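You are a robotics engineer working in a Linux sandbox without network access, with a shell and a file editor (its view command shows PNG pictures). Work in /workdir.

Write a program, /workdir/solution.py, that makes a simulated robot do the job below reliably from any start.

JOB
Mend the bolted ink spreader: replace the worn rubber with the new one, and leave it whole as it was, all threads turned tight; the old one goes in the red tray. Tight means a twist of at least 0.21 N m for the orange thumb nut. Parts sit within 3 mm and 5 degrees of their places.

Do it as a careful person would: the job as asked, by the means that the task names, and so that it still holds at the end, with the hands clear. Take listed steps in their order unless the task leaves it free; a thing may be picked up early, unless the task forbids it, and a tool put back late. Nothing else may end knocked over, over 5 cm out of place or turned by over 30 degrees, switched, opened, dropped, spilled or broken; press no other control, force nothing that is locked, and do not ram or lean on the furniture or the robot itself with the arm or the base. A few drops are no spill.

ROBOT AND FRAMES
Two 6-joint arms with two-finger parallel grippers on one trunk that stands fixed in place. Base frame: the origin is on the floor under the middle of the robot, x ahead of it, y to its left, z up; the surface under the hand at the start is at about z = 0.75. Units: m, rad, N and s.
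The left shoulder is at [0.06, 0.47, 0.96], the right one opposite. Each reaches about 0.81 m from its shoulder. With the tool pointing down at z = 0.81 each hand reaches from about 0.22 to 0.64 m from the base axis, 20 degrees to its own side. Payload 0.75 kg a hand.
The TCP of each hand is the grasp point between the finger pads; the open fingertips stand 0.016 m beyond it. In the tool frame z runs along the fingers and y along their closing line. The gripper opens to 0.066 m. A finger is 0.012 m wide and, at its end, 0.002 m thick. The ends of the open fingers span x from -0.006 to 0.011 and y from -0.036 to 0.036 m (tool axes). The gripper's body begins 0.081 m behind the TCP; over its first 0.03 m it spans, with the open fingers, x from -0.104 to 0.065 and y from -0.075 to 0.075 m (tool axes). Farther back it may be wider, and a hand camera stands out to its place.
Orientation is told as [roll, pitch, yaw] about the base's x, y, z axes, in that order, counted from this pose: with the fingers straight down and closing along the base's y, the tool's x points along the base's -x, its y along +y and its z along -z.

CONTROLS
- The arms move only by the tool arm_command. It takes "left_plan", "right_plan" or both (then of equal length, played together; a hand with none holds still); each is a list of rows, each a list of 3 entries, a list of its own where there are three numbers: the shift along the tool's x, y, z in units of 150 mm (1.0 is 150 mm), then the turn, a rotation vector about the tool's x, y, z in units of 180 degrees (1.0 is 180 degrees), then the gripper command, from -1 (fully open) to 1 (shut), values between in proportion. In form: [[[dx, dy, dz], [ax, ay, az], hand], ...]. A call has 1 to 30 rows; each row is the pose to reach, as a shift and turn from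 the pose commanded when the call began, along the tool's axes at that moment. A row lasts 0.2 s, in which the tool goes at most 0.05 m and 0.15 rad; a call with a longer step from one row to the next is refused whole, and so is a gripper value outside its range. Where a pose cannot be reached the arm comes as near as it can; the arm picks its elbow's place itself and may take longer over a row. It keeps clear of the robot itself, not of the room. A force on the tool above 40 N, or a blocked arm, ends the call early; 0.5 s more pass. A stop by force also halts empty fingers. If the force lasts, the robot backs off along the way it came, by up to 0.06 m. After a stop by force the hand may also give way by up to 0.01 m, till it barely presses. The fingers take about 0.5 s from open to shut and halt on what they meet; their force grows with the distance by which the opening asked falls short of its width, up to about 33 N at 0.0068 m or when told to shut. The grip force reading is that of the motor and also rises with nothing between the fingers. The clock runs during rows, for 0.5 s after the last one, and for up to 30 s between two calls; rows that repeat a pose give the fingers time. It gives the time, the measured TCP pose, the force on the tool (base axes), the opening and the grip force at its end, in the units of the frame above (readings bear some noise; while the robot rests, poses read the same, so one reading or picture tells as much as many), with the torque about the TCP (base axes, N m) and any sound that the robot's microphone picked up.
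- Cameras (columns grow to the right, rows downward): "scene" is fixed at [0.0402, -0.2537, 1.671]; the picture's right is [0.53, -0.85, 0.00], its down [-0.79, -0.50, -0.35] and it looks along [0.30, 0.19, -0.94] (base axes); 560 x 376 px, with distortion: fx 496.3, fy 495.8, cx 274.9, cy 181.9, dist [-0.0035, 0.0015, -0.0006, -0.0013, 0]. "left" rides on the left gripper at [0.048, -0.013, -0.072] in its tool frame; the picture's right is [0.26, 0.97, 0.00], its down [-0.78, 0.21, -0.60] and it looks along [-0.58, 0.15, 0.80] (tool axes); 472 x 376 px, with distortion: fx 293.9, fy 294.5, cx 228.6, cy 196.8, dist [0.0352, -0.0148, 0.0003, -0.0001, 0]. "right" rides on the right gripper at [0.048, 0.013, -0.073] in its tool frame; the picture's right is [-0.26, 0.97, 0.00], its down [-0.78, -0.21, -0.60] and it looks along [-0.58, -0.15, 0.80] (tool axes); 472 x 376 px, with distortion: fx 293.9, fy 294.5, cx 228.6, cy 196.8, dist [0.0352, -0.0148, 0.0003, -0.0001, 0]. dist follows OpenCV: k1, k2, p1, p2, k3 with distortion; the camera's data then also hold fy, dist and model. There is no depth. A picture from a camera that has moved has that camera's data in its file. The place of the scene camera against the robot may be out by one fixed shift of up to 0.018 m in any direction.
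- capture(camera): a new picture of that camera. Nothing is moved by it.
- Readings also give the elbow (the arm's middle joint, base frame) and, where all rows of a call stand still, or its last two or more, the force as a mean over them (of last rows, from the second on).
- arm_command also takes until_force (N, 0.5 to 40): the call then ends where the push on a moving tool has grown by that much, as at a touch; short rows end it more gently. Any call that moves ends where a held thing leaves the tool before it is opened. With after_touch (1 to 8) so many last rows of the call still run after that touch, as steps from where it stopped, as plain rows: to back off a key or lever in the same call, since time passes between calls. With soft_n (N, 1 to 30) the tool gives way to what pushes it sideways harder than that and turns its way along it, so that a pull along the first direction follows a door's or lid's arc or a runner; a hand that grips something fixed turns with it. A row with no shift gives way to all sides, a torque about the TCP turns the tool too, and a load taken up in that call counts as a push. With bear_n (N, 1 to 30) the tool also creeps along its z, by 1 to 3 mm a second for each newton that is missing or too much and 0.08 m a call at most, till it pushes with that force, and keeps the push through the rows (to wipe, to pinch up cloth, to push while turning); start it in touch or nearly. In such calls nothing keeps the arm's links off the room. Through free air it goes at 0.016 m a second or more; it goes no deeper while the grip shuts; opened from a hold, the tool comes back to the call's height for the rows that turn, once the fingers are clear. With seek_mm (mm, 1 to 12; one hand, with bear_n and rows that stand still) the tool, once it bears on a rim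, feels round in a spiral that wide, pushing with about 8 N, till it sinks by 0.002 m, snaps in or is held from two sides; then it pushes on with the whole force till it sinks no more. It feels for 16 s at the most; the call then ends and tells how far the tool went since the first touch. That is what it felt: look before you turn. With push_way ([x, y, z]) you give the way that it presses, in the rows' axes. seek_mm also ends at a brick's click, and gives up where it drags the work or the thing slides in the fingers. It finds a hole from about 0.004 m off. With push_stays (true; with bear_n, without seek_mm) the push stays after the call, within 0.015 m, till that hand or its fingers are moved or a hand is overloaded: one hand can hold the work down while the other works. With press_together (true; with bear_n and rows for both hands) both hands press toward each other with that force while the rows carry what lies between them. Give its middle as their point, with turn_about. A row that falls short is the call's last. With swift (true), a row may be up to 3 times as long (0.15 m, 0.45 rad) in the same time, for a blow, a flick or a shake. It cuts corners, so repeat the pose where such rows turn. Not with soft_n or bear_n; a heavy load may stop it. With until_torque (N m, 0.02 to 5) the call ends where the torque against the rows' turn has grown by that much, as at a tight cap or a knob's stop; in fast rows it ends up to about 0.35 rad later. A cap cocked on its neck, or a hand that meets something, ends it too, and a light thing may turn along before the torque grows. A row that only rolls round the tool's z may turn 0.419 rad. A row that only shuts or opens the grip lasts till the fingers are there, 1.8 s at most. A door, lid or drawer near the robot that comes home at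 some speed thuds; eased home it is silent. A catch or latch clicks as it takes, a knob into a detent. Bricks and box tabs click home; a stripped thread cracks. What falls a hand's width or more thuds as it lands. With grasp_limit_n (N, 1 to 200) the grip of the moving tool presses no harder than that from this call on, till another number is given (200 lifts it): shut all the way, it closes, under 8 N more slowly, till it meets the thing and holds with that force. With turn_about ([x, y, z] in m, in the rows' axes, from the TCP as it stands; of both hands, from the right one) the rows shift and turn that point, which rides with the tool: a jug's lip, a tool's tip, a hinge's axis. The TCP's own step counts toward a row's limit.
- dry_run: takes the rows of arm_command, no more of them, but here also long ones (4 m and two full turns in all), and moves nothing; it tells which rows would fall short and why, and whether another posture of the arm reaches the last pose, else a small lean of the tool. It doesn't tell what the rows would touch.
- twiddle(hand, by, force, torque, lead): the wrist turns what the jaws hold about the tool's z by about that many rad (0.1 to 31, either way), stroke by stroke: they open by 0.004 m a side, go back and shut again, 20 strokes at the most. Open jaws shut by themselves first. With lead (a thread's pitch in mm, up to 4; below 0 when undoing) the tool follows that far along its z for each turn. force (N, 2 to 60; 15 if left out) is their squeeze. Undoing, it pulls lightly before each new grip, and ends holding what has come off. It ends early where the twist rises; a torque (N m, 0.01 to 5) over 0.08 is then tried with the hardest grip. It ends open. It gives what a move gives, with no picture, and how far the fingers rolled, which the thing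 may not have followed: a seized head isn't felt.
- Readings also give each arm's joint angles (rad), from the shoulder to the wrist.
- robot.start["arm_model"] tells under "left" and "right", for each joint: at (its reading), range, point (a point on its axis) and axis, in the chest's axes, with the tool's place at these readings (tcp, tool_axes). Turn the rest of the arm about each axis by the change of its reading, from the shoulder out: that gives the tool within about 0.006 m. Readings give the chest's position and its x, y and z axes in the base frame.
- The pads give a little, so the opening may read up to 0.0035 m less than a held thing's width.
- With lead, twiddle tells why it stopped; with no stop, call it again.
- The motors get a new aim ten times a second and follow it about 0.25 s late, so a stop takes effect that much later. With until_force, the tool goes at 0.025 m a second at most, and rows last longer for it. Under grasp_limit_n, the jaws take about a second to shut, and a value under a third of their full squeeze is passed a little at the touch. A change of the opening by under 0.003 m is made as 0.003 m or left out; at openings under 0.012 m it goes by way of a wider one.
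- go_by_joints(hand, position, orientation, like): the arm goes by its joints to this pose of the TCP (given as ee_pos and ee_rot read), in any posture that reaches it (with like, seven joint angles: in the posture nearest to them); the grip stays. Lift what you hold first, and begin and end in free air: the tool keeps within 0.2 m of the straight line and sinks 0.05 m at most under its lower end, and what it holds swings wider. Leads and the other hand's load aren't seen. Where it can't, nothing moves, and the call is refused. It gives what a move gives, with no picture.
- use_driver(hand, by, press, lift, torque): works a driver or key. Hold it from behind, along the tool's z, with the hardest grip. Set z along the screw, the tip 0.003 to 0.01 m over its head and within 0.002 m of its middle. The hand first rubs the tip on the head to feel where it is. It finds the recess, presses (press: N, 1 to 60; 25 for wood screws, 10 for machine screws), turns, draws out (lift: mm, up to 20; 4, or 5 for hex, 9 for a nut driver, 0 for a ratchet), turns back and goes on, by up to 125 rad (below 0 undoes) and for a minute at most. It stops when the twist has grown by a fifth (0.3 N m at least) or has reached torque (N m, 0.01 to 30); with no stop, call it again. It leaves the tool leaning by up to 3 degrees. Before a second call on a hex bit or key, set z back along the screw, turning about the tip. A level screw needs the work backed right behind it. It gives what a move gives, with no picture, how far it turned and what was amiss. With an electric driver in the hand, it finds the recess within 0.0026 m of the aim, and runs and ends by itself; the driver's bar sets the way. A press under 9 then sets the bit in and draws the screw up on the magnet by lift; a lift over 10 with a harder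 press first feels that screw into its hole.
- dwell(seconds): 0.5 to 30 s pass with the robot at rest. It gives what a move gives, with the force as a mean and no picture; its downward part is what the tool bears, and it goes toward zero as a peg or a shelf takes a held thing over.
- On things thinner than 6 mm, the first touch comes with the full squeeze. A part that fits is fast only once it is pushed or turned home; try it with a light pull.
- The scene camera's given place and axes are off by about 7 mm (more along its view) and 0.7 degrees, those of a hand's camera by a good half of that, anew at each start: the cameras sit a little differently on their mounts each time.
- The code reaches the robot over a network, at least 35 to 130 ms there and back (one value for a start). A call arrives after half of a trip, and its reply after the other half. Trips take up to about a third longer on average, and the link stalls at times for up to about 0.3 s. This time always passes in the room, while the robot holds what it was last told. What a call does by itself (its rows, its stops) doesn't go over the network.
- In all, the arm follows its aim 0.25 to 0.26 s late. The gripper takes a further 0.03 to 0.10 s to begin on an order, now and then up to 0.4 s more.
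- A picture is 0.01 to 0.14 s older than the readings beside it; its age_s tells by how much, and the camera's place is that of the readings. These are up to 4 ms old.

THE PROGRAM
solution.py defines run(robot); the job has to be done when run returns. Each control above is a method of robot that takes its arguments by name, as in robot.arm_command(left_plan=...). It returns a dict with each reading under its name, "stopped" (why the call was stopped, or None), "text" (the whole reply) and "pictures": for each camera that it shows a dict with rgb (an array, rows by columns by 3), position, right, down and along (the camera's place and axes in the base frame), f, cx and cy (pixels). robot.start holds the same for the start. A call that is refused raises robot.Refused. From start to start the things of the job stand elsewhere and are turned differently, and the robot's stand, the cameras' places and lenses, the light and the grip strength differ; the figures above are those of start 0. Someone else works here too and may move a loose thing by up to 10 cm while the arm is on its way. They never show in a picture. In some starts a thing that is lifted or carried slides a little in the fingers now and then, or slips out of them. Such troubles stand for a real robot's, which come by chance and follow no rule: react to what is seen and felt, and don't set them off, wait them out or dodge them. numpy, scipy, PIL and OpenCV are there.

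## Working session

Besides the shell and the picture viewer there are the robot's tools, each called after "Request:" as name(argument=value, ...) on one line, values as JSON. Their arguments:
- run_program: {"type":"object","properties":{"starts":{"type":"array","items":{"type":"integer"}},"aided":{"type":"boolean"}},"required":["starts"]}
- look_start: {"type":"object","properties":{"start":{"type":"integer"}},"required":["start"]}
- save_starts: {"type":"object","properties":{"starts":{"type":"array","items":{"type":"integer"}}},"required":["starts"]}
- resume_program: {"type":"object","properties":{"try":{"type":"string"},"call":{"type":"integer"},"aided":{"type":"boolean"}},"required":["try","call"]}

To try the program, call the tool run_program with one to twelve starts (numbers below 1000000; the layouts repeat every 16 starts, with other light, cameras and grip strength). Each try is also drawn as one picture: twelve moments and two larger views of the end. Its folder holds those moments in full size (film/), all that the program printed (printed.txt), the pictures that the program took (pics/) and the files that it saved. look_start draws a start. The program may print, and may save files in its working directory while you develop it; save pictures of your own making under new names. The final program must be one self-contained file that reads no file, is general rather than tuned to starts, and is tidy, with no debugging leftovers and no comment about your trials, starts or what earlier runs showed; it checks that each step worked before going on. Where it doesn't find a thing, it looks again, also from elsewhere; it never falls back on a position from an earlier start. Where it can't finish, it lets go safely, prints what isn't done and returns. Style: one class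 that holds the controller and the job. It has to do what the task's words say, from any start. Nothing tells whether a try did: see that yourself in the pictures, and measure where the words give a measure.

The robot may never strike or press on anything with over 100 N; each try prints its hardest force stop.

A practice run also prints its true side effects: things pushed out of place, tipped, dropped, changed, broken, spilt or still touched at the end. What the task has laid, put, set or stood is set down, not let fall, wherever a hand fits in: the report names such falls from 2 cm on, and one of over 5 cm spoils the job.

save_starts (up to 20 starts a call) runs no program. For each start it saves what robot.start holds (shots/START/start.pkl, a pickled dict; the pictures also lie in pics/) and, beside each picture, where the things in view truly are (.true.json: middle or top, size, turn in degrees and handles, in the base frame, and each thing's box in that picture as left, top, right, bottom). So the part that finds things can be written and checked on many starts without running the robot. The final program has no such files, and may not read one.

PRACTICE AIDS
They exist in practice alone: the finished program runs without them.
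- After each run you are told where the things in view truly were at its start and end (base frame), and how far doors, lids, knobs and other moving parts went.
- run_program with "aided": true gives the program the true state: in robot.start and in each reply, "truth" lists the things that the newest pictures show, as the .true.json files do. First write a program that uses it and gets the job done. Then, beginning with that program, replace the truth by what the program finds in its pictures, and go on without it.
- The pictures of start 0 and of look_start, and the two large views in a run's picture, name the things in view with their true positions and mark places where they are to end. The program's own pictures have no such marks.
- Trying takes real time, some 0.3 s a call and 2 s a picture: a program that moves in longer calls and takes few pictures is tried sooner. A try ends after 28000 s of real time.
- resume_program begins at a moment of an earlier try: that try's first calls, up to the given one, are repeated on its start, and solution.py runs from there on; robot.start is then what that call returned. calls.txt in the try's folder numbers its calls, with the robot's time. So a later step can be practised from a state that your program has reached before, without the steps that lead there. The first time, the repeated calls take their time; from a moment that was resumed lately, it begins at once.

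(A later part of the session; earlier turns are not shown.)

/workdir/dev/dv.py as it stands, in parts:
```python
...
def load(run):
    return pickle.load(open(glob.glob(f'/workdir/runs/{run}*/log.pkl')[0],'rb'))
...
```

Request:
run_program(starts=[21,16,23,30], aided=true)

```text
start 21: the program ran to its end; ended at 589 s after 342 calls; force stops 0; side effects: none; picture: runs/016_start21/film.png
truly, at the start (base frame, m): new rubber middle [0.456, 0.138, 0.768], turned 10.0 degrees; clamp bar middle [0.405, -0.11, 0.789], turned -90.0 degrees; orange thumb nut middle [0.405, -0.11, 0.802], turned -90.0 degrees; worn rubber middle [0.394, -0.11, 0.779], turned -90.0 degrees; red tray top [0.401, -0.307, 0.754], turned -98.0 degrees; spares board middle [0.391, 0.188, 0.758], turned -87.0 degrees; red tray middle [0.401, -0.307, 0.764], turned -98.0 degrees; spreader handle middle [0.436, -0.11, 0.783], turned -90.0 degrees; spreader jig middle [0.425, -0.11, 0.762], turned -90.0 degrees; cloth scrap middle [0.526, 0.308, 0.751], its own corners [[0.499, 0.354, 0.751], [0.504, 0.291, 0.751], [0.543, 0.264, 0.751], [0.563, 0.324, 0.751]], 100% lying open; foam offcut middle [0.635, 0.144, 0.752], its own corners [[0.558, 0.225, 0.752], [0.545, 0.082, 0.752], [0.709, 0.087, 0.752], [0.726, 0.184, 0.752]], 100% lying open; spreader leaflet middle [0.635, -0.14, 0.883], turned -90.0 degrees; flowered cloth middle [0.643, 0.211, 0.753], its own corners [[0.535, 0.325, 0.753], [0.525, 0.122, 0.751], [0.739, 0.18, 0.756], [0.715, 0.272, 0.752]], 100% lying open; rubber band middle [0.458, -0.531, 0.751], turned -90.0 degrees; cord offcut middle [0.511, -0.532, 0.752]; jar lid middle [0.564, -0.576, 0.813], turned -90.0 degrees
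truly, at the end (base frame, m): new rubber middle [0.395, -0.11, 0.779], turned -91.0 degrees; clamp bar middle [0.406, -0.11, 0.789], turned -91.0 degrees; orange thumb nut middle [0.405, -0.11, 0.802], turned -84.0 degrees; worn rubber middle [0.407, -0.307, 0.758], turned -8.0 degrees; red tray top [0.401, -0.307, 0.754], turned -98.0 degrees; red tray middle [0.401, -0.307, 0.764], turned -98.0 degrees; rubber band middle [0.458, -0.531, 0.751], turned -90.0 degrees; cord offcut middle [0.511, -0.532, 0.752]; spares board middle [0.391, 0.188, 0.758], turned -87.0 degrees; rubber band middle [0.48, -0.605, 0.754], turned -90.0 degrees; rubber band middle [0.482, -0.601, 0.752], turned -90.0 degrees; rubber band middle [0.489, -0.6, 0.755], turned -90.0 degrees; rubber band middle [0.488, -0.599, 0.751], turned -90.0 degrees; jar lid middle [0.564, -0.576, 0.813], turned -90.0 degrees; masking tape wad middle [0.432, -0.665, 0.758], turned -115.0 degrees; cardboard sheet middle [0.375, -0.69, 0.752], turned -90.0 degrees
235 the thumb nut does not go over the posts
241 the thumb nut is not well in the hand
244 the thumb nut is not well in the hand
The spreader is mended and the worn rubber lies in the red tray.
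calls 342 clock 588.5 real 1432

start 16: the program ran to its end; ended at 536 s after 308 calls; force stops 0; side effects: none; picture: runs/016_start16/film.png
truly, at the start (base frame, m): new rubber middle [0.386, 0.071, 0.768], turned 19.0 degrees; clamp bar middle [0.405, -0.11, 0.789], turned -90.0 degrees; orange thumb nut middle [0.405, -0.11, 0.802], turned -90.0 degrees; worn rubber middle [0.394, -0.11, 0.779], turned -90.0 degrees; red tray top [0.395, -0.35, 0.754], turned -100.0 degrees; spares board middle [0.387, 0.143, 0.758], turned -95.0 degrees; spreader handle middle [0.436, -0.11, 0.783], turned -90.0 degrees; spreader jig middle [0.425, -0.11, 0.762], turned -90.0 degrees; spreader leaflet middle [0.612, -0.134, 0.883], turned -90.0 degrees; red tray middle [0.395, -0.35, 0.764], turned -100.0 degrees; foam offcut middle [0.635, 0.144, 0.752], its own corners [[0.558, 0.225, 0.752], [0.545, 0.082, 0.752], [0.709, 0.087, 0.752], [0.726, 0.184, 0.752]], 100% lying open; flowered cloth middle [0.643, 0.211, 0.753], its own corners [[0.535, 0.325, 0.753], [0.525, 0.122, 0.751], [0.739, 0.18, 0.756], [0.715, 0.272, 0.752]], 100% lying open; rubber band middle [0.458, -0.531, 0.751], turned -90.0 degrees
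truly, at the end (base frame, m): new rubber middle [0.394, -0.11, 0.779], turned -91.0 degrees; clamp bar middle [0.405, -0.109, 0.789], turned -90.0 degrees; orange thumb nut middle [0.405, -0.11, 0.802], turned -82.0 degrees; worn rubber middle [0.392, -0.35, 0.758], turned -10.0 degrees; red tray top [0.395, -0.35, 0.754], turned -100.0 degrees; red tray middle [0.395, -0.35, 0.764], turned -100.0 degrees; rubber band middle [0.458, -0.531, 0.751], turned -90.0 degrees; cord offcut middle [0.511, -0.532, 0.752]; rubber band middle [0.48, -0.605, 0.754], turned -90.0 degrees; rubber band middle [0.482, -0.601, 0.752], turned -90.0 degrees; rubber band middle [0.489, -0.6, 0.755], turned -90.0 degrees; rubber band middle [0.488, -0.599, 0.751], turned -90.0 degrees; jar lid middle [0.564, -0.576, 0.813], turned -90.0 degrees; masking tape wad middle [0.432, -0.665, 0.758], turned -115.0 degrees; cardboard sheet middle [0.375, -0.69, 0.752], turned -90.0 degrees; cloth scrap middle [0.526, 0.308, 0.751], its own corners [[0.499, 0.354, 0.751], [0.504, 0.291, 0.751], [0.543, 0.264, 0.751], [0.563, 0.324, 0.751]], 100% lying open
The spreader is mended and the worn rubber lies in the red tray.
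calls 308 clock 536.4 real 1343

start 23: the program ran to its end; ended at 718 s after 399 calls; force stops 0; side effects: none; picture: runs/016_start23/film.png
truly, at the start (base frame, m): new rubber middle [0.396, 0.272, 0.77], turned 68.0 degrees; clamp bar middle [0.455, 0.04, 0.789], turned -90.0 degrees; orange thumb nut middle [0.455, 0.04, 0.802], turned -90.0 degrees; worn rubber middle [0.444, 0.04, 0.779], turned -90.0 degrees; red tray top [0.436, -0.19, 0.754], turned -72.0 degrees; red tray middle [0.436, -0.19, 0.764], turned -72.0 degrees; spreader handle middle [0.486, 0.04, 0.783], turned -90.0 degrees; spreader jig middle [0.475, 0.04, 0.762], turned -90.0 degrees; spares board middle [0.436, 0.278, 0.758], turned -91.0 degrees; spreader leaflet middle [0.685, 0.01, 0.883], turned -90.0 degrees
truly, at the end (base frame, m): new rubber middle [0.444, 0.04, 0.779], turned -90.0 degrees; clamp bar middle [0.455, 0.04, 0.789], turned -90.0 degrees; orange thumb nut middle [0.455, 0.04, 0.802], turned -81.0 degrees; worn rubber middle [0.439, -0.189, 0.758], turned -162.0 degrees; red tray top [0.438, -0.189, 0.754], turned -72.0 degrees; cardboard sheet middle [0.425, -0.54, 0.752], turned -90.0 degrees; masking tape wad middle [0.482, -0.515, 0.758], turned -115.0 degrees; spares board middle [0.437, 0.278, 0.758], turned -91.0 degrees; rubber band middle [0.509, -0.381, 0.751], turned -90.0 degrees; rubber band middle [0.53, -0.455, 0.754], turned -90.0 degrees; rubber band middle [0.532, -0.451, 0.752], turned -90.0 degrees; rubber band middle [0.539, -0.45, 0.755], turned -90.0 degrees; rubber band middle [0.538, -0.449, 0.751], turned -90.0 degrees; bottle cap middle [0.604, -0.553, 0.89], turned -162.0 degrees; cardboard disc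 middle [0.533, -0.51, 0.751], turned -90.0 degrees; cord offcut middle [0.561, -0.382, 0.752]
116 the fingers do not get down beside the worn rubber
181 the new rubber does not go over the posts
242 the clamp bar is not between the fingers
The spreader is mended and the worn rubber lies in the red tray.
calls 399 clock 718.4 real 1877

start 30: the program ran to its end; ended at 580 s after 320 calls; force stops 0; side effects: none; picture: runs/016_start30/film.png
truly, at the start (base frame, m): new rubber middle [0.294, 0.218, 0.765], turned -118.0 degrees; clamp bar middle [0.355, -0.16, 0.789], turned -90.0 degrees; orange thumb nut middle [0.355, -0.16, 0.802], turned -90.0 degrees; worn rubber middle [0.344, -0.16, 0.779], turned -90.0 degrees; red tray top [0.337, -0.359, 0.754], turned -92.0 degrees; spares board middle [0.349, 0.087, 0.758], turned -93.0 degrees; spreader handle middle [0.386, -0.16, 0.783], turned -90.0 degrees; spreader jig middle [0.375, -0.16, 0.762], turned -90.0 degrees; red tray middle [0.337, -0.359, 0.764], turned -92.0 degrees; spreader leaflet middle [0.57, -0.189, 0.883], turned -89.0 degrees; rubber band middle [0.409, -0.581, 0.751], turned -90.0 degrees; foam offcut middle [0.585, 0.094, 0.752], its own corners [[0.508, 0.175, 0.752], [0.495, 0.032, 0.752], [0.659, 0.037, 0.752], [0.676, 0.134, 0.752]], 100% lying open; cord offcut middle [0.461, -0.582, 0.752]; jar lid middle [0.514, -0.626, 0.813], turned -90.0 degrees; flowered cloth middle [0.593, 0.162, 0.753], its own corners [[0.485, 0.275, 0.753], [0.475, 0.072, 0.751], [0.689, 0.13, 0.756], [0.665, 0.222, 0.752]], 100% lying open; cloth scrap middle [0.476, 0.258, 0.751], its own corners [[0.449, 0.304, 0.751], [0.454, 0.241, 0.751], [0.493, 0.214, 0.751], [0.513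, 0.274, 0.751]], 100% lying open
truly, at the end (base frame, m): new rubber middle [0.345, -0.159, 0.779], turned -91.0 degrees; clamp bar middle [0.355, -0.159, 0.789], turned -91.0 degrees; orange thumb nut middle [0.355, -0.16, 0.802], turned -85.0 degrees; worn rubber middle [0.338, -0.36, 0.758], turned -2.0 degrees; red tray top [0.338, -0.359, 0.754], turned -92.0 degrees; red tray middle [0.338, -0.359, 0.764], turned -92.0 degrees; rubber band middle [0.409, -0.581, 0.751], turned -90.0 degrees; cord offcut middle [0.461, -0.582, 0.752]; jar lid middle [0.514, -0.626, 0.813], turned -90.0 degrees; rubber band middle [0.43, -0.655, 0.754], turned -90.0 degrees; rubber band middle [0.439, -0.65, 0.755], turned -90.0 degrees; rubber band middle [0.432, -0.651, 0.752], turned -90.0 degrees; rubber band middle [0.438, -0.649, 0.751], turned -90.0 degrees; cloth scrap middle [0.476, 0.258, 0.751], its own corners [[0.449, 0.304, 0.751], [0.454, 0.241, 0.751], [0.493, 0.214, 0.751], [0.513, 0.274, 0.751]], 100% lying open; pigment jar middle [0.514, -0.626, 0.784], turned -90.0 degrees; masking tape wad middle [0.382, -0.715, 0.758], turned -115.0 degrees
198 the right arm was stopped: stopped in row 6 (right hand): the held thing left the tool; the commanded pose is now the measured one
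230 the thumb nut has moved
The spreader is mended and the worn rubber lies in the red tray.
calls 320 clock 579.4 real 1455
```

```bash
cd /workdir; for r in 21 16 23 30; do echo == $r; awk '/MARK s12/{f=1} f' runs/016_start$r/dev.txt | grep -E "roll [0-9]|sight thumb|TROUBLE|until" | sed -E 's/F \[[^]]*\]//; s/None [lr] \[[^]]*\]//' | cut -c1-150 | tail -24; done
```

```text
== 21
[289 492s] roll 5.50  q6 2.74  M [-0.1   0.12  0.02] w 25.6 12.5
[293 502s] arm_command {'until_torque': 0.1} STOP: None | right joints allow a turn about the tool's z of: [0.175, -5.76]
[293 502s] roll 5.50  q6 2.74  M [-0.12  0.11  0.05] w 25.6 12.6
[298 514s] arm_command {'until_torque': 0.1} STOP: None | right joints allow a turn about the tool's z of: [0.175, -5.76]
[298 514s] roll 5.50  q6 2.75  M [-0.12  0.09  0.04] w 25.2 13.1
[303 526s] arm_command {'until_torque': 0.1} STOP: None | right joints allow a turn about the tool's z of: [0.175, -5.76]
[303 526s] roll 5.50  q6 2.74  M [-0.09  0.13  0.03] w 25.2 12.9
[308 538s] arm_command {'until_torque': 0.1} STOP: None | right joints allow a turn about the tool's z of: [0.175, -5.76]
[308 538s] roll 5.50  q6 2.74  M [ 0.05 -0.04  0.05] w 25.2 12.7
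[312 549s] arm_command {'until_torque': 0.1} STOP: stopped in row 14 (right hand): the torque grew by the amount asked; the commanded pose is now the 
[312 549s] roll 5.50 stopped in row 14 (right hand): the torque grew by the amount asked; the commanded pose is now the measured one r [-0.31  0.17 64
[316 553s]   sight thumb nut 0.89 0.89 1.00 [-0.18 -0.42 44.34] [-0.31 -0.21 80.53] err [-0.23  0.59  0.34] tilt 0
[323 563s] roll 0.07  q6 0.55  M [-0.04 -0.04  0.11] w 25.6 33.1
[324 564s] roll 0.07  q6 0.62  M [-0.01  0.11  0.11] w 25.2 32.7
[325 565s] roll 0.07  q6 0.70  M [-0.02 -0.01  0.11] w 25.2 32.8
[326 566s] roll 0.07  q6 0.77  M [ 0.06 -0.07  0.1 ] w 24.8 33.0
[327 567s] roll 0.07  q6 0.82  M [-0.04 -0.05  0.23] w 24.8 32.6
[328 568s] roll 0.07  q6 0.91  M [-0.05  0.15  0.1 ] w 24.8 33.0
[329 568s] roll 0.07  q6 0.95  M [-0.08 -0.05  0.3 ] w 24.8 33.0
[330 569s] roll 0.07  q6 1.02  M [ 0.2  -0.1   0.35] w 24.8 33.0
[331 570s] roll 0.04  q6 1.05  M [-0.07  0.11  0.37] w 24.8 33.3
[332 571s] roll 0.04  q6 1.08  M [-0.02 -0.08  0.39] w 24.8 33.8
[333 572s] roll 0.04  q6 1.11  M [-0.02  0.    0.46] w 24.8 33.3
[337 576s]   sight thumb nut 0.89 0.89 1.00 [-0.56  0.45 44.04] [ -0.29  -0.12 101.67] err [-0.6   0.46  0.04] tilt 0
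== 16
[255 448s] arm_command {'until_torque': 0.1} STOP: None | right joints allow a turn about the tool's z of: [0.175, -5.76]
[255 448s] roll 5.50  q6 2.74  M [ 0.08 -0.03  0.03] w 25.5 12.0
[261 461s] arm_command {'until_torque': 0.1} STOP: None | right joints allow a turn about the tool's z of: [0.175, -5.76]
[261 461s] roll 5.50  q6 2.75  M [-0.1   0.1   0.03] w 25.2 12.1
[265 473s] arm_command {'until_torque': 0.1} STOP: None | right joints allow a turn about the tool's z of: [0.175, -5.76]
[265 473s] roll 5.50  q6 2.75  M [-0.02  0.09 -0.01] w 25.2 12.5
[270 484s] arm_command {'until_torque': 0.1} STOP: None | right joints allow a turn about the tool's z of: [0.175, -5.76]
[270 484s] roll 5.50  q6 2.74  M [-0.08  0.1   0.  ] w 25.2 12.5
[277 499s] arm_command {'until_torque': 0.1} STOP: stopped in row 14 (right hand): the torque grew by the amount asked; the commanded pose is now the 
[277 499s] roll 5.50 stopped in row 14 (right hand): the torque grew by the amount asked; the commanded pose is now the measured one r [-0.23  2.   62
[281 503s]   sight thumb nut 0.89 0.89 1.00 [ 0.04  0.56 44.11] [-0.49 -0.32 79.33] err [-0.04  0.58  0.11] tilt 0
[289 514s] roll 0.07  q6 0.55  M [-0.17  0.1   0.19] w 26.3 33.0
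[290 515s] roll 0.07  q6 0.61  M [-0.03  0.    0.19] w 25.8 33.5
[291 516s] roll 0.07  q6 0.68  M [ 0.08 -0.03  0.18] w 25.2 33.3
[292 517s] roll 0.07  q6 0.75  M [ 0.08 -0.08  0.27] w 24.9 32.8
[293 517s] roll 0.07  q6 0.81  M [ 0.1  -0.09  0.26] w 24.9 33.6
[294 518s] roll 0.07  q6 0.88  M [ 0.11 -0.04  0.29] w 24.9 32.6
[295 519s] roll 0.07  q6 0.95  M [ 0.16 -0.06  0.32] w 24.9 32.6
[296 520s] roll 0.04  q6 0.98  M [-0.05  0.12  0.35] w 24.9 32.7
[297 520s] roll 0.04  q6 1.02  M [ 0.16 -0.07  0.37] w 24.9 33.6
[298 521s] roll 0.04  q6 1.05  M [ 0.14 -0.06  0.36] w 24.9 33.2
[299 522s] roll 0.04  q6 1.08  M [ 0.13 -0.07  0.4 ] w 24.9 33.5
[300 523s] roll 0.04  q6 1.11  M [ 0.15 -0.07  0.43] w 24.9 33.4
[304 527s]   sight thumb nut 0.87 0.87 1.00 [-0.31  1.07 44.01] [-0.3  -1.33 58.41] err [-0.48  1.02  0.01] tilt 0
== 23
[340 608s] arm_command {'until_torque': 0.1} STOP: None | left joints allow a turn about the tool's z of: [0.175, -5.76]
[340 608s] roll 5.50  q6 2.75  M [0.11 0.16 0.02] w 25.2 16.5
[344 618s] arm_command {'until_torque': 0.1} STOP: None | left joints allow a turn about the tool's z of: [0.175, -5.76]
[344 618s] roll 5.50  q6 2.74  M [-0.12 -0.12  0.05] w 25.2 12.8
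[352 634s] arm_command {'until_torque': 0.1} STOP: None | left joints allow a turn about the tool's z of: [0.175, -5.76]
[352 634s] roll 5.50  q6 2.74  M [0.04 0.07 0.01] w 25.2 16.1
[357 645s] arm_command {'until_torque': 0.1} STOP: None | left joints allow a turn about the tool's z of: [0.175, -5.76]
[357 645s] roll 5.50  q6 2.75  M [0.03 0.09 0.02] w 25.2 12.4
[364 660s] arm_command {'until_torque': 0.1} STOP: None | left joints allow a turn about the tool's z of: [0.175, -5.76]
[364 660s] roll 5.50  q6 2.75  M [-0.01 -0.05  0.01] w 25.2 12.9
[369 672s] arm_command {'until_torque': 0.1} STOP: None | left joints allow a turn about the tool's z of: [0.175, -5.76]
[369 672s] roll 5.50  q6 2.74  M [-0.05 -0.14 -0.01] w 25.2 12.5
[375 690s] arm_command {'until_torque': 0.1} STOP: stopped in row 26 (left hand): the torque grew by the amount asked; the commanded pose is now the m
[375 690s] roll 5.50 stopped in row 26 (left hand): the torque grew by the amount asked; the commanded pose is now the measured one l [ 1.03  0.02 63.
[379 694s]   sight thumb nut 0.87 0.87 1.00 [-0.07 -0.17 44.11] [ 0.1   0.95 32.81] err [ 0.06 -0.15  0.11] tilt 0
[384 702s] roll 0.07  q6 0.55  M [0.14 0.09 0.09] w 25.5 33.0
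[385 702s] roll 0.07  q6 0.62  M [0.13 0.13 0.08] w 25.5 32.7
[386 703s] roll 0.07  q6 0.69  M [0.11 0.2  0.08] w 25.5 33.2
[387 704s] roll 0.07  q6 0.76  M [0.11 0.13 0.11] w 25.2 33.3
[388 705s] roll 0.07  q6 0.81  M [-0.11 -0.02  0.24] w 25.2 33.0
[389 706s] roll 0.07  q6 0.87  M [ 0.01 -0.01  0.34] w 24.8 32.9
[390 706s] roll 0.04  q6 0.90  M [0.07 0.02 0.42] w 24.8 32.9
[391 707s] roll 0.04  q6 0.94  M [0.07 0.01 0.4 ] w 24.8 32.6
[395 711s]   sight thumb nut 0.88 0.88 1.00 [ 0.05  0.13 43.75] [-0.45  0.12 60.2 ] err [ 0.04  0.19 -0.25] tilt 0
== 30
[272 493s] roll 5.50  q6 2.73  M [0.03 0.01 0.  ] w 25.6 12.8
[276 504s] arm_command {'until_torque': 0.1} STOP: None | right joints allow a turn about the tool's z of: [0.175, -5.76]
[276 504s] roll 5.50  q6 2.74  M [ 0.01  0.07 -0.02] w 25.2 12.3
[281 517s] arm_command {'until_torque': 0.1} STOP: None | right joints allow a turn about the tool's z of: [0.175, -5.76]
[281 517s] roll 5.50  q6 2.74  M [0.09 0.04 0.01] w 25.2 12.1
[286 528s] arm_command {'until_torque': 0.1} STOP: None | right joints allow a turn about the tool's z of: [0.175, -5.76]
[286 528s] roll 5.50  q6 2.74  M [-0.02  0.14  0.03] w 25.2 15.8
[290 540s] arm_command {'until_torque': 0.1} STOP: stopped in row 14 (right hand): the torque grew by the amount asked; the commanded pose is now the 
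[290 540s] roll 5.50 stopped in row 14 (right hand): the torque grew by the amount asked; the commanded pose is now the measured one r [ 0.11  0.79 64
[294 544s]   sight thumb nut 0.90 0.90 1.00 [ 0.11 -0.13 44.27] [ -0.42   0.18 164.49] err [ 0.07 -0.1   0.27] tilt 0
[299 552s] roll 0.07  q6 0.54  M [0.03 0.07 0.2 ] w 26.6 33.3
[300 553s] roll 0.07  q6 0.60  M [0.08 0.08 0.24] w 26.6 33.4
[301 554s] roll 0.07  q6 0.67  M [ 0.17 -0.01  0.29] w 26.6 33.1
[302 555s] roll 0.07  q6 0.75  M [ 0.16 -0.09  0.31] w 26.6 33.4
[303 556s] roll 0.04  q6 0.79  M [ 0.06 -0.06  0.14] w 26.3 32.9
[304 556s] roll 0.07  q6 0.86  M [0.07 0.06 0.19] w 25.9 32.7
[305 557s] roll 0.07  q6 0.93  M [ 0.   -0.08  0.18] w 25.2 32.9
[306 558s] roll 0.07  q6 0.99  M [ 0.1  -0.03  0.25] w 24.8 32.9
[307 559s] roll 0.07  q6 1.05  M [0.08 0.02 0.35] w 24.8 33.2
[308 560s] roll 0.04  q6 1.09  M [0.06 0.   0.37] w 24.8 32.5
[309 561s] roll 0.04  q6 1.12  M [ 0.09 -0.02  0.37] w 24.8 33.0
[310 561s] roll 0.04  q6 1.15  M [ 0.2  -0.08  0.42] w 24.8 33.4
[311 562s] roll 0.04  q6 1.18  M [-0.01 -0.07  0.5 ] w 24.8 33.0
[315 567s]   sight thumb nut 0.86 0.86 1.00 [ 0.06 -0.07 44.13] [   1.02   -0.6  -169.19] err [-0.04 -0.02  0.13] tilt 0
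```

```bash
cd /workdir/dev && cat > t22.py <<'EOF'
from dv import *
import sys
for run in sys.argv[1:]:
    L=load(run); out=[]
    for n,c,k,r in L:
        if c=='capture':
            T=[t for t in r['truth'] if t['name']=='orange thumb nut']
            if T:
                e=(T[0]['yaw'],round(T[0]['centre'][2]*1000-758))
                if not out or out[-1][1:]!=e: out.append((n,)+e)
    print(run,out)
EOF
python3 t22.py 014_start2 016_start21 016_start16 016_start23 016_start30
```

```text
014_start2 [(203, -95.0, 0), (212, -96.0, 69), (214, -94.0, 64), (222, -94.0, 51), (224, -43.0, 51), (226, -43.0, 49), (274, -156.0, 44), (286, -157.0, 44)]
016_start21 [(3, -90.0, 44), (54, -47.0, 53), (58, -51.0, 72), (65, -51.0, 0), (226, -51.0, 69), (228, -51.0, 67), (241, -52.0, 70), (244, -52.0, 69), (252, -52.0, 0), (261, -52.0, 69), (263, -51.0, 65), (272, -52.0, 50), (316, -60.0, 44), (337, -84.0, 44)]
016_start16 [(3, -90.0, 44), (53, -45.0, 54), (57, -51.0, 70), (64, -50.0, 0), (220, -51.0, 70), (222, -50.0, 66), (237, -51.0, 50), (281, -61.0, 44), (304, -82.0, 44)]
016_start23 [(3, -90.0, 44), (61, -50.0, 54), (66, -50.0, 70), (72, -50.0, 0), (314, -51.0, 68), (316, -50.0, 131), (330, -50.0, 50), (379, -63.0, 44), (395, -81.0, 44)]
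016_start30 [(3, -90.0, 44), (55, -43.0, 55), (58, -51.0, 70), (65, -51.0, 0), (202, -55.0, 0), (242, -63.0, 69), (244, -50.0, 66), (252, -51.0, 50), (294, -66.0, 44), (315, -85.0, 44)]
```

```bash
cd /workdir && for r in 21 16 23 30; do echo == $r; grep -E "trace|MARK s(03|05|07|09|11|13)" runs/016_start$r/dev.txt | cut -c1-230; done
```

```text
== 21
[53 132s]    trace (-2.0 -1.2 -7.8) (-1.3 -1.5 -5.0)
[55 134s]    trace (-0.3 0.8 1.5)
[65 149s] MARK s03
[82 180s]    trace (-1.1 0.1 -20.1) (-1.7 0.0 -16.6) (-0.8 0.8 -12.3) (-1.1 -0.3 -7.9) (-0.4 -0.7 -3.9) (-0.1 0.0 0.1)
[92 193s] MARK s05
[116 226s]    trace (-0.5 0.2 -29.4) (-0.8 0.2 -26.5) (-0.1 0.2 -21.6) (-0.6 -0.1 -18.7) (-0.5 0.1 -15.4) (-0.2 -0.4 -9.4) (0.0 -0.4 -6.5) (-0.5 -0.2 -4.0) (-0.2 -0.3 -1.5)
[127 244s] MARK s07
[182 336s]    trace (-0.2 1.0 30.7) (0.6 0.6 29.0) (-0.3 0.1 23.3) (0.6 0.7 18.0) (0.2 -0.1 17.4) (-0.0 -0.6 13.6) (0.4 -0.2 9.6) (0.1 -0.2 6.0) (0.3 -0.2 3.6) (1.0 0.8 1.0)
[185 339s] MARK s09
[212 377s]    trace (-0.7 0.1 20.7) (-1.5 -0.3 16.8) (-0.8 -0.4 14.2) (-0.8 1.0 11.8) (0.0 1.0 7.9) (-0.2 -0.2 1.9) (-0.2 0.2 0.9)
[215 380s] MARK s11
[235 408s]    trace (2.1 1.5 10.0) (1.5 1.2 7.4) (1.9 2.4 6.5)
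[237 411s]    trace (-2.0 -0.9 -2.1)
[269 458s]    trace (-1.0 -0.7 7.8) (0.4 0.6 4.6) (-0.1 0.7 3.1)
[337 576s] MARK s13
== 16
[52 135s]    trace (-1.3 -0.3 -7.3) (-0.4 -1.2 -3.7)
[54 137s]    trace (-1.4 -0.5 -1.3)
[64 151s] MARK s03
[83 178s]    trace (-1.3 -0.8 -21.7) (-0.6 -0.2 -18.0) (-0.3 -0.6 -13.8) (-0.1 -0.3 -11.4) (-0.3 -0.1 -5.8) (-0.0 0.2 -3.5) (0.6 0.5 -0.4)
[93 191s] MARK s05
[115 230s]    trace (-0.9 -0.1 -31.0) (-0.4 -0.5 -26.3) (0.6 0.6 -21.0) (-0.2 0.2 -17.0) (0.2 -0.4 -12.8) (-0.1 -0.8 -11.3) (-0.4 0.2 -7.5) (0.9 0.3 -0.3) (-0.2 -0.5 0.1)
[126 248s] MARK s07
[170 318s]    trace (-0.0 -0.6 31.5) (-0.3 -1.1 27.9) (0.2 -0.5 24.2) (0.2 -0.5 19.5) (-0.1 -0.2 16.7) (0.0 0.1 12.5) (0.2 -0.1 11.3) (-0.0 0.6 7.7) (0.2 -0.0 4.6) (-0.0 -0.2 1.3)
[173 321s] MARK s09
[202 364s]    trace (-1.6 -1.0 22.5) (-1.1 0.0 18.4) (-0.7 -0.2 13.7) (0.4 0.2 10.8) (0.6 0.7 8.8) (0.6 0.8 2.7) (0.1 0.5 1.2)
[205 367s] MARK s11
[233 406s]    trace (-0.1 0.3 9.2) (0.2 0.9 4.8) (0.3 1.0 3.5)
[304 527s] MARK s13
== 23
[60 140s]    trace (-0.2 -0.2 -1.0)
[62 142s]    trace (-0.5 -0.3 -0.4)
[72 156s] MARK s03
[91 183s]    trace (-1.0 1.8 -23.0) (-1.4 1.4 -20.5) (-0.4 1.0 -12.1) (0.8 -0.9 -7.9) (0.3 0.3 -9.6) (-0.1 0.6 -5.5) (0.0 0.6 -2.0)
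[102 197s] MARK s05
[142 278s]    trace (-0.9 -1.0 -30.5) (-0.3 -1.0 -26.7) (-0.8 -0.6 -21.0) (0.2 -0.1 -17.7) (-0.6 -0.7 -17.1) (0.4 -1.3 -11.0) (1.0 0.6 -5.4) (-0.4 -0.6 -3.5) (0.1 0.3 2.0)
[156 299s] MARK s07
[181 347s]    trace (0.3 0.0 33.9) (0.7 0.2 28.7) (1.7 -0.9 27.2)
[184 351s]    trace (-0.2 -1.4 -3.1) (-1.0 0.4 -5.4)
[208 384s]    trace (0.1 -1.4 30.5) (-0.6 0.5 25.4) (1.2 -0.4 19.9) (0.0 0.2 19.1) (0.6 -0.3 15.3) (-0.1 0.3 12.5) (-0.3 0.7 6.5) (-0.7 0.0 1.6) (0.6 0.0 1.3)
[211 387s] MARK s09
[280 504s]    trace (-1.0 1.1 20.5) (-0.7 0.5 17.9) (-0.5 -0.4 14.4) (-0.9 0.7 7.9) (-0.1 0.0 9.3) (0.3 -1.3 5.4) (0.2 -0.5 0.8)
[283 507s] MARK s11
[327 588s]    trace (-0.5 0.3 5.7) (0.7 -0.9 6.2) (0.6 -0.9 2.7)
[395 711s] MARK s13
== 30
[54 136s]    trace (-0.9 0.3 -6.1) (-0.2 1.2 -2.2)
[65 153s] MARK s03
[81 182s]    trace (-0.1 1.1 -20.1) (-0.4 -0.2 -16.6) (-0.2 -0.3 -10.8) (-0.5 -1.1 -7.5) (-1.0 -0.5 -4.7) (-1.5 -0.9 -0.2)
[91 196s] MARK s05
[111 227s]    trace (-1.8 -0.9 -30.4) (-0.8 -0.7 -24.9) (-0.3 -0.2 -21.2) (0.2 1.1 -17.0) (0.2 1.2 -14.1) (-0.1 0.1 -8.5) (-0.6 -0.8 -7.6) (-1.5 -0.9 -3.9) (0.2 -0.5 -0.4)
[121 244s] MARK s07
[179 347s]    trace (-0.0 0.3 29.2) (0.3 0.6 28.5) (-0.2 -0.2 24.8) (-0.2 -0.6 20.7) (0.4 0.7 17.2) (-0.0 1.1 13.6) (-0.3 -0.5 10.9) (-0.5 -0.2 7.1) (0.7 1.2 3.5) (0.9 1.5 1.7)
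[182 352s] MARK s09
[223 411s]    trace (-1.4 -0.8 22.7) (0.4 0.7 19.1) (0.7 0.6 16.3) (0.6 0.8 11.0) (-0.0 0.1 7.2) (-0.5 -0.2 3.4) (-0.1 -0.0 2.1)
[226 415s] MARK s11
[249 447s]    trace (0.6 -0.2 10.2) (-0.2 -1.3 5.0) (0.4 -1.0 3.1)
[315 567s] MARK s13
```

```bash
cd /workdir && f(){ awk -v a=$2 -v b=$3 '{n=substr($1,2)+0} n>=a && n<=b' runs/016_start$1/dev.txt | sed -E 's/M \[[^]]*\]//' | cut -c1-175; }; f 21 226 252; echo; f 23 103 143; echo; f 23 168 182;  echo; f 23 225 262
```

```text
[226 395s]   held thumb nut 0.96 0.76 [-0.11 -0.   19.41] up [ -0.15  -0.03 -57.3 ] err [-1.17  0.62  0.21] tilt 0
[227 397s] move [  2. -60.  88.] r [ 0.07 -1.13 -1.58 -4.71  7.3  -2.51] q6 -0.87 F [ 0.5  0.  -0.3]  w 27.0 15.8
[228 397s]   held thumb nut 0.95 0.77 [-0.16 -0.08 19.52] up [ -0.19   0.16 -57.3 ] err [-0.22 -0.4  -0.47] tilt 1
[228 397s]   sight spreader 0.83 0.50 1.00 [ 0.07  0.51 -1.13] [ 0.25  0.64 -0.24] err [-0.57  0.24 -1.18] tilt 0
[229 400s] move [ 1. -0. 84.] r [-1.5   0.23  0.49 -2.59 -2.95  0.27] q6 -0.78 F [-2.9 -2.4  0.3]  w 27.0 16.2
[230 401s] move [ 1. -0. 78.] r [ 0.42 -0.7  -1.42  0.01  3.    1.76] q6 -0.79 F [ 0.3 -0.2 -0.8]  w 27.0 15.8
[232 404s] settle x2 r [ 0.35 -0.2  -0.49 -1.44  0.08 -0.03] q6 -0.78 F [-0.6 -1.3 -0.9]  w 27.0 15.6
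[235 408s]    trace (2.1 1.5 10.0) (1.5 1.2 7.4) (1.9 2.4 6.5)
[235 408s] creep [ 1. -0. 66.] None r [ 1.93  2.39  6.46 12.86 -9.79  0.95] q6 -0.78 F [2.2 1.7 7.7]  w 27.0 15.7
[235 408s] TROUBLE the thumb nut does not go over the posts
[237 411s]    trace (-2.0 -0.9 -2.1)
[237 411s] creep [ 4.  3. 75.] None r [-2.05 -0.91 -2.06 -5.03  5.31  0.  ] q6 -0.78 F [-1.5 -0.9  1.5]  w 27.0 16.0
[238 413s] move [ 2.  2. 90.] r [ -1.97  -2.48  -7.21 -14.78  12.15   0.9 ] q6 -0.78 F [ 0.5  0.  -1.4]  w 27.0 16.4
[239 414s] move [ 2.  2. 90.] r [ 1.2   1.    1.7   8.33 -7.64 -6.88] q6 -0.78 F [ 1.2  0.  -0.6]  w 27.0 16.1
[240 416s] move [  1. -60.  88.] r [ 0.69 -0.33  1.    0.27  1.58  0.28] q6 -0.88 F [ 0.3  0.2 -0.7]  w 27.0 16.1
[241 416s]   held thumb nut None [-0.16 -0.08 19.52] up [ -0.19   0.16 -57.3 ] err [ 0.38 -0.07 -0.79] tilt 7
[241 416s] TROUBLE the thumb nut is not well in the hand
[243 419s] move [  1. -60.  88.] r [ 0.33  0.41  0.6   0.82 -1.12 -1.24] q6 -0.87 F [0.6 1.4 0.2]  w 27.0 15.8
[244 419s]   held thumb nut None [-0.16 -0.08 19.52] up [ -0.19   0.16 -57.3 ] err [-0.95 -0.33 -0.19] tilt 7
[244 419s] TROUBLE the thumb nut is not well in the hand
[246 423s] move [-100.  -75.   88.] r [-0.15 -0.51 -0.36  0.4  -5.27  3.83] q6 -0.73 F [-0.6 -0.5 -0.9]  w 27.0 16.2
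[247 425s] move [-100.  -75.   32.] r [-0.49  0.21  0.58 -0.58 -0.4  -0.25] q6 -0.73 F [ 1.6  0.8 -1.3]  w 27.0 16.2
[247 425s] settle x0 r [-0.49  0.21  0.58 -0.58 -0.4  -0.25] q6 -0.73 F [ 1.6  0.8 -1.3]  w 27.0 16.2
[248 427s] move [-100.  -75.   18.] r [-0.3   0.25  1.46  1.72  1.65  3.6 ] q6 -0.74 F [-0.1 -0.4  3.8]  w 27.0 16.4
[250 431s] move [-100.  -75.   86.] r [ 0.02 -0.79 -2.12 -4.03  1.18 -5.53] q6 -0.73 F [-0.4 -0.3 -0.9]  w 43.9 0.1
[251 433s] move [-108. -104.  145.] r [-0.09 -0.8   1.21 -1.57 -1.85  1.34] q6 -0.50 F [ 0.9  1.2 -0.6]  w 43.9 0.1
[252 433s]   sight thumb nut 0.88 0.88 1.00 [-100.17  -77.32   -0.52] [ 1.14 -0.35 88.71] err [-0.1   0.54 -0.52] tilt 0
[252 433s] PLAN thumb nut -> spreader ('right', array([ 0.,  0., 19.]), array([ 0.,  0., -1.]), array([-1.,  0.,  0.]))

[103 202s] move [  2.  -0. 125.] l [-0.04  0.85  0.85  0.83  6.61 -1.5 ] q6 -0.85 F [-3.7  4.6 -0.2]  w 39.4 0.0
[104 202s]   sight spreader 0.81 0.71 0.89 [ 1.12 -0.02  0.84] [-0.76 -1.55  0.12] err [0.21 0.49 1.97] tilt 0
[104 202s] MARK s06
[105 207s] move [-148.  399.  239.] l [  0.16  -0.66  -2.45 -22.1   -5.78  -2.17] q6 0.37 F [ 1.3 -0.2 -0.6]  w 39.4 0.0
[106 210s] move [ -96. -244.  175.] r [ -1.13  -1.98  -3.36 -18.28   1.23   0.94] q6 0.19 F [-1.2 -1.8 -1.2]  w 66.0 0.2
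[107 210s]   sight red tray 0.90 0.90 1.00 [ -23.04 -231.04    0.5 ] [-0.27  0.94 18.21] err [-3.83 -0.94  0.49] tilt 0
[107 210s] PLAN worn rubber -> red tray ('right', array([ 0.  , -6.72, 17.53]), array([ 0.  ,  0.24, -0.97]), array([-0.  ,  0.97,  0.24]))
[108 217s] move [-11.   3.  90.] r [ 1.01  0.19 -1.29 -2.5  -0.91 -1.84] q6 2.44 F [-2.4 -1.6  0.1]  w 66.0 0.1
[109 217s]   sight worn rubber 0.89 0.76 1.00 [-8.9   2.29 25.7 ] [-0.34  0.03  0.41] err [1.1  2.31 1.2 ] tilt 0
[111 220s] move [-9. -8. 57.] r [1.41 0.05 1.26 0.21 1.73 0.08] q6 2.39 F [-4.4 -5.   0.4]  w 61.9 0.1
[111 220s] settle x0 r [1.41 0.05 1.26 0.21 1.73 0.08] q6 2.39 F [-4.4 -5.   0.4]  w 61.9 0.1
[112 222s] move [-9. -4. 43.] r [ 2.02  0.4  -1.47  0.2  -4.03 -0.75] q6 2.39 F [5.5 6.1 2.6]  w 61.9 0.1
[115 226s] settle x3 r [ 1.12  1.83  6.6   7.52 -3.15  1.  ] q6 2.39 F [ 0.  -1.1  0.7]  w 61.9 0.1
[116 226s]   sight worn rubber 0.88 0.64 1.00 [-10.44   0.9   25.63] [-0.38  0.03  0.44] err [0.57 0.93 1.13] tilt 0
[116 226s] TROUBLE the fingers do not get down beside the worn rubber
[119 230s] move [-8. -3. 86.] r [ -1.63  -2.64 -10.84 -10.65   7.39  -3.72] q6 2.40 F [ 4.7  6.  -1.1]  w 66.0 0.0
[120 232s] move [-8. -3. 86.] r [-0.47 -0.35 -3.75 -8.41  5.87  0.39] q6 2.41 F [ 5.6  5.9 -1.3]  w 66.0 0.1
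[122 240s] move [-156. -475.  240.] r [ 0.24  1.79  0.45  3.74 -1.13  1.34] q6 -0.38 F [ 1.3  0.4 -0.9]  w 66.0 0.1
[123 244s] move [-71.  36. 145.] l [-0.03  2.19 -6.73 18.62 -0.37 -1.58] q6 -0.40 F [-2.7  2.1 -1.4]  w 39.4 0.0
[124 244s]   sight worn rubber 0.70 0.44 1.00 [-11.36  -0.05  25.31] [-0.17 -0.1   0.28] err [-0.36 -0.04  0.81] tilt 0
[124 244s] PLAN worn rubber -> red tray ('right', array([ 0.  , -2.83, 19.33]), array([ 0.  ,  0.35, -0.94]), array([-0.  , -0.94, -0.35]))
[125 251s] move [-148.  399.  239.] l [ -2.96  -0.67   1.39 -24.53  -1.4    2.46] q6 0.37 F [ 0.4 -0.2  0.5]  w 39.4 0.1
[126 255s] move [-11. -12.  86.] r [  0.38  -1.67  -8.74 -23.05   5.92   0.05] q6 -0.83 F [ 0.2 -0.3 -0.5]  w 66.0 0.0
[127 255s]   sight worn rubber 0.78 0.61 1.00 [-10.71  -0.33  24.94] [-0.02  0.25  0.21] err [ 0.31 -0.33  0.44] tilt 0
[129 261s] move [-11.  -8.  57.] r [ 0.38 -0.82 -1.88 -1.78  1.07  3.27] q6 -0.86 F [ 0.5  0.2 -0.3]  w 61.9 0.1
[129 261s] settle x0 r [ 0.38 -0.82 -1.88 -1.78  1.07  3.27] q6 -0.86 F [ 0.5  0.2 -0.3]  w 61.9 0.1
[130 263s] move [-11.  -3.  44.] r [ 2.07 -1.07 -0.15  0.66 -2.51 -3.01] q6 -0.85 F [ 0.8  0.2 -1.2]  w 61.9 0.0
[131 264s] settle x1 r [ 0.05  0.57 -0.14  0.88 -1.71 -1.74] q6 -0.84 F [ 3.4  2.8 -0.2]  w 61.9 0.1
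[132 264s]   sight worn rubber 0.63 0.53 0.96 [-10.4   -0.09  25.3 ] [ 0.13 -0.11  0.18] err [ 0.59 -0.1   0.8 ] tilt 0
[133 266s] shut r [-10.29  -2.85  44.09] q6 -0.84 F [ 1.5  2.5 -0.3]  w 43.9 32.9
[142 278s]    trace (-0.9 -1.0 -30.5) (-0.3 -1.0 -26.7) (-0.8 -0.6 -21.0) (0.2 -0.1 -17.7) (-0.6 -0.7 -17.1) (0.4 -1.3 -11.0) (1.0 0.6 -5.4) (-0.4 -0.6 -3.5) (0.1 0.3 2.0)
[142 278s] creep [-10.  -2.  76.] None r [ 0.14  0.3   2.02  2.65 -0.24  0.36] q6 -0.82 F [ 3.2  2.1 -1. ]  w 43.9 32.8
[143 279s] move [-10.  -2.  89.] r [ 0.79  0.07  3.11  0.24 -4.56  2.08] q6 -0.82 F [-4.2 -4.9 -0.3]  w 43.9 33.2

[168 323s]   sight new rubber 0.95 0.66 1.00 [-60.95 231.89  14.81] [ -1.35   7.42 157.99] err [-1.94  0.31 -0.71] tilt 5
[169 324s] shut l [-62.06 230.51  31.81] q6 1.53 F [ 1.7 -1.1  1.6]  w 43.9 32.6
[170 327s] move [-62. 231.  94.] l [-1.13  1.35 -1.97  6.46  4.43  9.46] q6 1.49 F [ 2.1 -1.1 -1. ]  w 43.9 32.3
[171 327s]   held new rubber 0.92 0.58 [ 3.07  0.02 17.33] up [  0.25   0.36 -57.3 ] err [-1.04  0.57 -1.11] tilt 5
[173 337s] move [-40.  24.  85.] l [ 1.02 -0.43  0.55  0.16 -2.74 -1.75] q6 -2.45 F [-1.5  1.1 -1. ]  w 43.9 32.7
[174 337s]   held new rubber 0.93 0.59 [ 2.98  0.02 17.4 ] up [  0.19   0.25 -57.3 ] err [-0.56  0.18 -0.92] tilt 0
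[174 337s]   sight spreader 0.87 0.19 1.00 [-0.86 -0.8   2.33] [-0.22  0.11 -0.02] err [-0.79 -0.68  2.57] tilt 0
[175 339s] move [-12.   3.  81.] l [ 0.88 -0.21 -2.4   0.36 -0.26  5.5 ] q6 -2.44 F [ 4.1 -5.2 -0.7]  w 43.9 32.9
[176 340s] move [-12.   3.  75.] l [-0.86  1.98 -1.72  6.73  5.    0.42] q6 -2.43 F [-3.2  3.8 -1.5]  w 43.9 32.9
[178 343s] settle x2 l [-0.07 -0.11 -1.1  -2.33 -0.24  0.47] q6 -2.44 F [ 5.1 -5.2 -1.1]  w 43.9 33.4
[181 347s]    trace (0.3 0.0 33.9) (0.7 0.2 28.7) (1.7 -0.9 27.2)
[181 347s] creep [-12.   2.  43.] None l [ 1.7  -0.9  27.2  -5.37 -5.7   3.6 ] q6 -2.44 F [-5.2  5.4  5.1]  w 43.9 32.5
[181 347s] TROUBLE the new rubber does not go over the posts

[225 415s] shut l [55.92 39.67 47.81] q6 -2.34 F [ 3.7 -3.3  0.6]  w 39.8 9.9
[226 417s] move [53. 40. 50.] l [ 1.03  1.1  -1.18 -0.28 -1.2   4.89] q6 -2.34 F [-0.7  1.2 -0.2]  w 40.1 9.5
[228 420s] move [54. 41. 87.] l [ 0.17  0.11  5.06 -2.46 -3.56 -6.16] q6 -2.33 F [-3.9  3.3 -0.6]  w 52.0 0.1
[230 431s] move [  3.  -0. 155.] l [ 0.49 -1.13 -1.77  0.64 -0.23  0.15] q6 2.55 F [ 1.6 -2.7  0.9]  w 52.0 0.0
[231 431s]   sight spreader NONE
[232 435s] move [ 83. 138. 125.] l [-0.5   2.93 -6.13  3.98  7.6   4.24] q6 1.52 F [ 3.8 -1.9 -0.8]  w 52.0 0.1
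[233 435s]   sight spreader 0.82 0.79 1.00 [-0.29  2.28 -0.41] [-0.03 -0.29  0.01] err [0.54 1.31 0.04] tilt 0
[233 435s] MARK s10
[233 435s] PLAN clamp bar -> spreader ('left', array([ 0. , -3. , 17.5]), array([ 0.,  0., -1.]), array([-0.,  1.,  0.]))
[234 439s] move [-98. -18.  84.] l [ -2.87  -0.05   3.8   10.27 -10.32  -4.62] q6 0.53 F [-2.6  3.4 -1. ]  w 52.0 0.0
[235 439s]   sight clamp bar 0.93 0.74 1.00 [-98.03 -24.25   1.11] [ 0.05 -0.36  0.54] err [-0.06 -0.26  1.11] tilt 0
[237 442s] move [-98. -27.  33.] l [ 1.23  1.47 -1.77  4.2   2.52  0.24] q6 0.53 F [-2.1  1.5 -0.5]  w 39.8 0.1
[237 442s] settle x0 l [ 1.23  1.47 -1.77  4.2   2.52  0.24] q6 0.53 F [-2.1  1.5 -0.5]  w 39.8 0.1
[238 444s] move [-98. -27.  19.] l [ 1.7   1.11 -1.2   3.95 -0.49  4.29] q6 0.52 F [-0.5  1.2 -0.1]  w 39.8 0.2
[241 448s] settle x3 l [-0.62 -0.2  -0.87  0.49  0.36 -1.11] q6 0.53 F [ 2.9 -5.2 -1.1]  w 39.8 0.1
[242 448s]   sight clamp bar NONE
[242 448s] TROUBLE the clamp bar is not between the fingers
[245 453s] move [-99. -26.  86.] l [-0.41  0.12  1.77 -5.97  0.32 -3.7 ] q6 0.53 F [-0.9  0.3 -0.8]  w 52.0 0.0
[246 455s] move [-133.   36.  145.] l [ 0.57 -1.19 -1.05 -4.51 -4.55  1.12] q6 0.03 F [ 2.2 -2.9 -0.2]  w 52.0 0.0
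[247 455s]   sight clamp bar 0.86 0.85 1.00 [-100.22  -82.78    2.5 ] [ 0.33 -0.48 -1.41] err [-1.26  1.19  2.5 ] tilt 0
[247 455s] PLAN clamp bar -> spreader ('left', array([ 0. , -3. , 17.5]), array([ 0.,  0., -1.]), array([-0.,  1.,  0.]))
[248 460s] move [-100.  -76.   84.] l [-0.69 -0.5   4.43  5.07  2.2   2.42] q6 0.51 F [-3.   6.8 -0.1]  w 52.0 0.0
[249 460s]   sight clamp bar 0.92 0.76 1.00 [-99.4  -84.05   1.42] [ 0.11 -0.19 -1.58] err [-0.42 -0.06  1.42] tilt 0
[251 464s] move [-100.  -87.   33.] l [ -0.36   0.8  -10.84   5.12   0.11  -3.88] q6 0.51 F [ 4.7 -8.4 -1.4]  w 40.1 0.1
[253 466s] settle x2 l [ 0.11 -0.41 -0.97 -0.01 -0.18 -2.29] q6 0.51 F [ 2.6 -6.8 -1.6]  w 40.1 0.0
[254 468s] move [-100.  -87.   19.] l [ 1.57 -1.05  9.63 -6.34 -3.86  1.53] q6 0.51 F [-3.4  6.2  0.3]  w 40.1 0.1
[257 472s] settle x3 l [-1.43  0.98 -1.49  3.07  1.54  2.92] q6 0.51 F [-2.5  4.5  0. ]  w 40.1 0.0
[258 472s]   sight clamp bar 0.95 0.68 1.00 [-99.85 -84.65   0.85] [-0.25 -0.24 -1.59] err [-0.87 -0.63  0.85] tilt 0
[259 474s] shut l [-101.08  -86.33   17.96] q6 0.51 F [-2.8  4.5  0.3]  w 23.5 33.3
[260 477s] move [-101.  -86.   87.] l [ 0.23  1.37 -3.22  5.51  1.33  1.83] q6 0.51 F [ 1.8 -3.1 -0.5]  w 23.5 32.4
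[261 477s]   held clamp bar 0.95 0.60 [ 1.33  0.03 17.06] up [  0.68  -0.41 -57.29] err [ 0.17 -0.45  1.18] tilt 0
[262 479s] move [-60.  21. 145.] l [ 0.52 -0.33  1.94 -7.97 -0.22 -0.09] q6 0.65 F [-0.3  2.3 -1.7]  w 23.5 33.2
```

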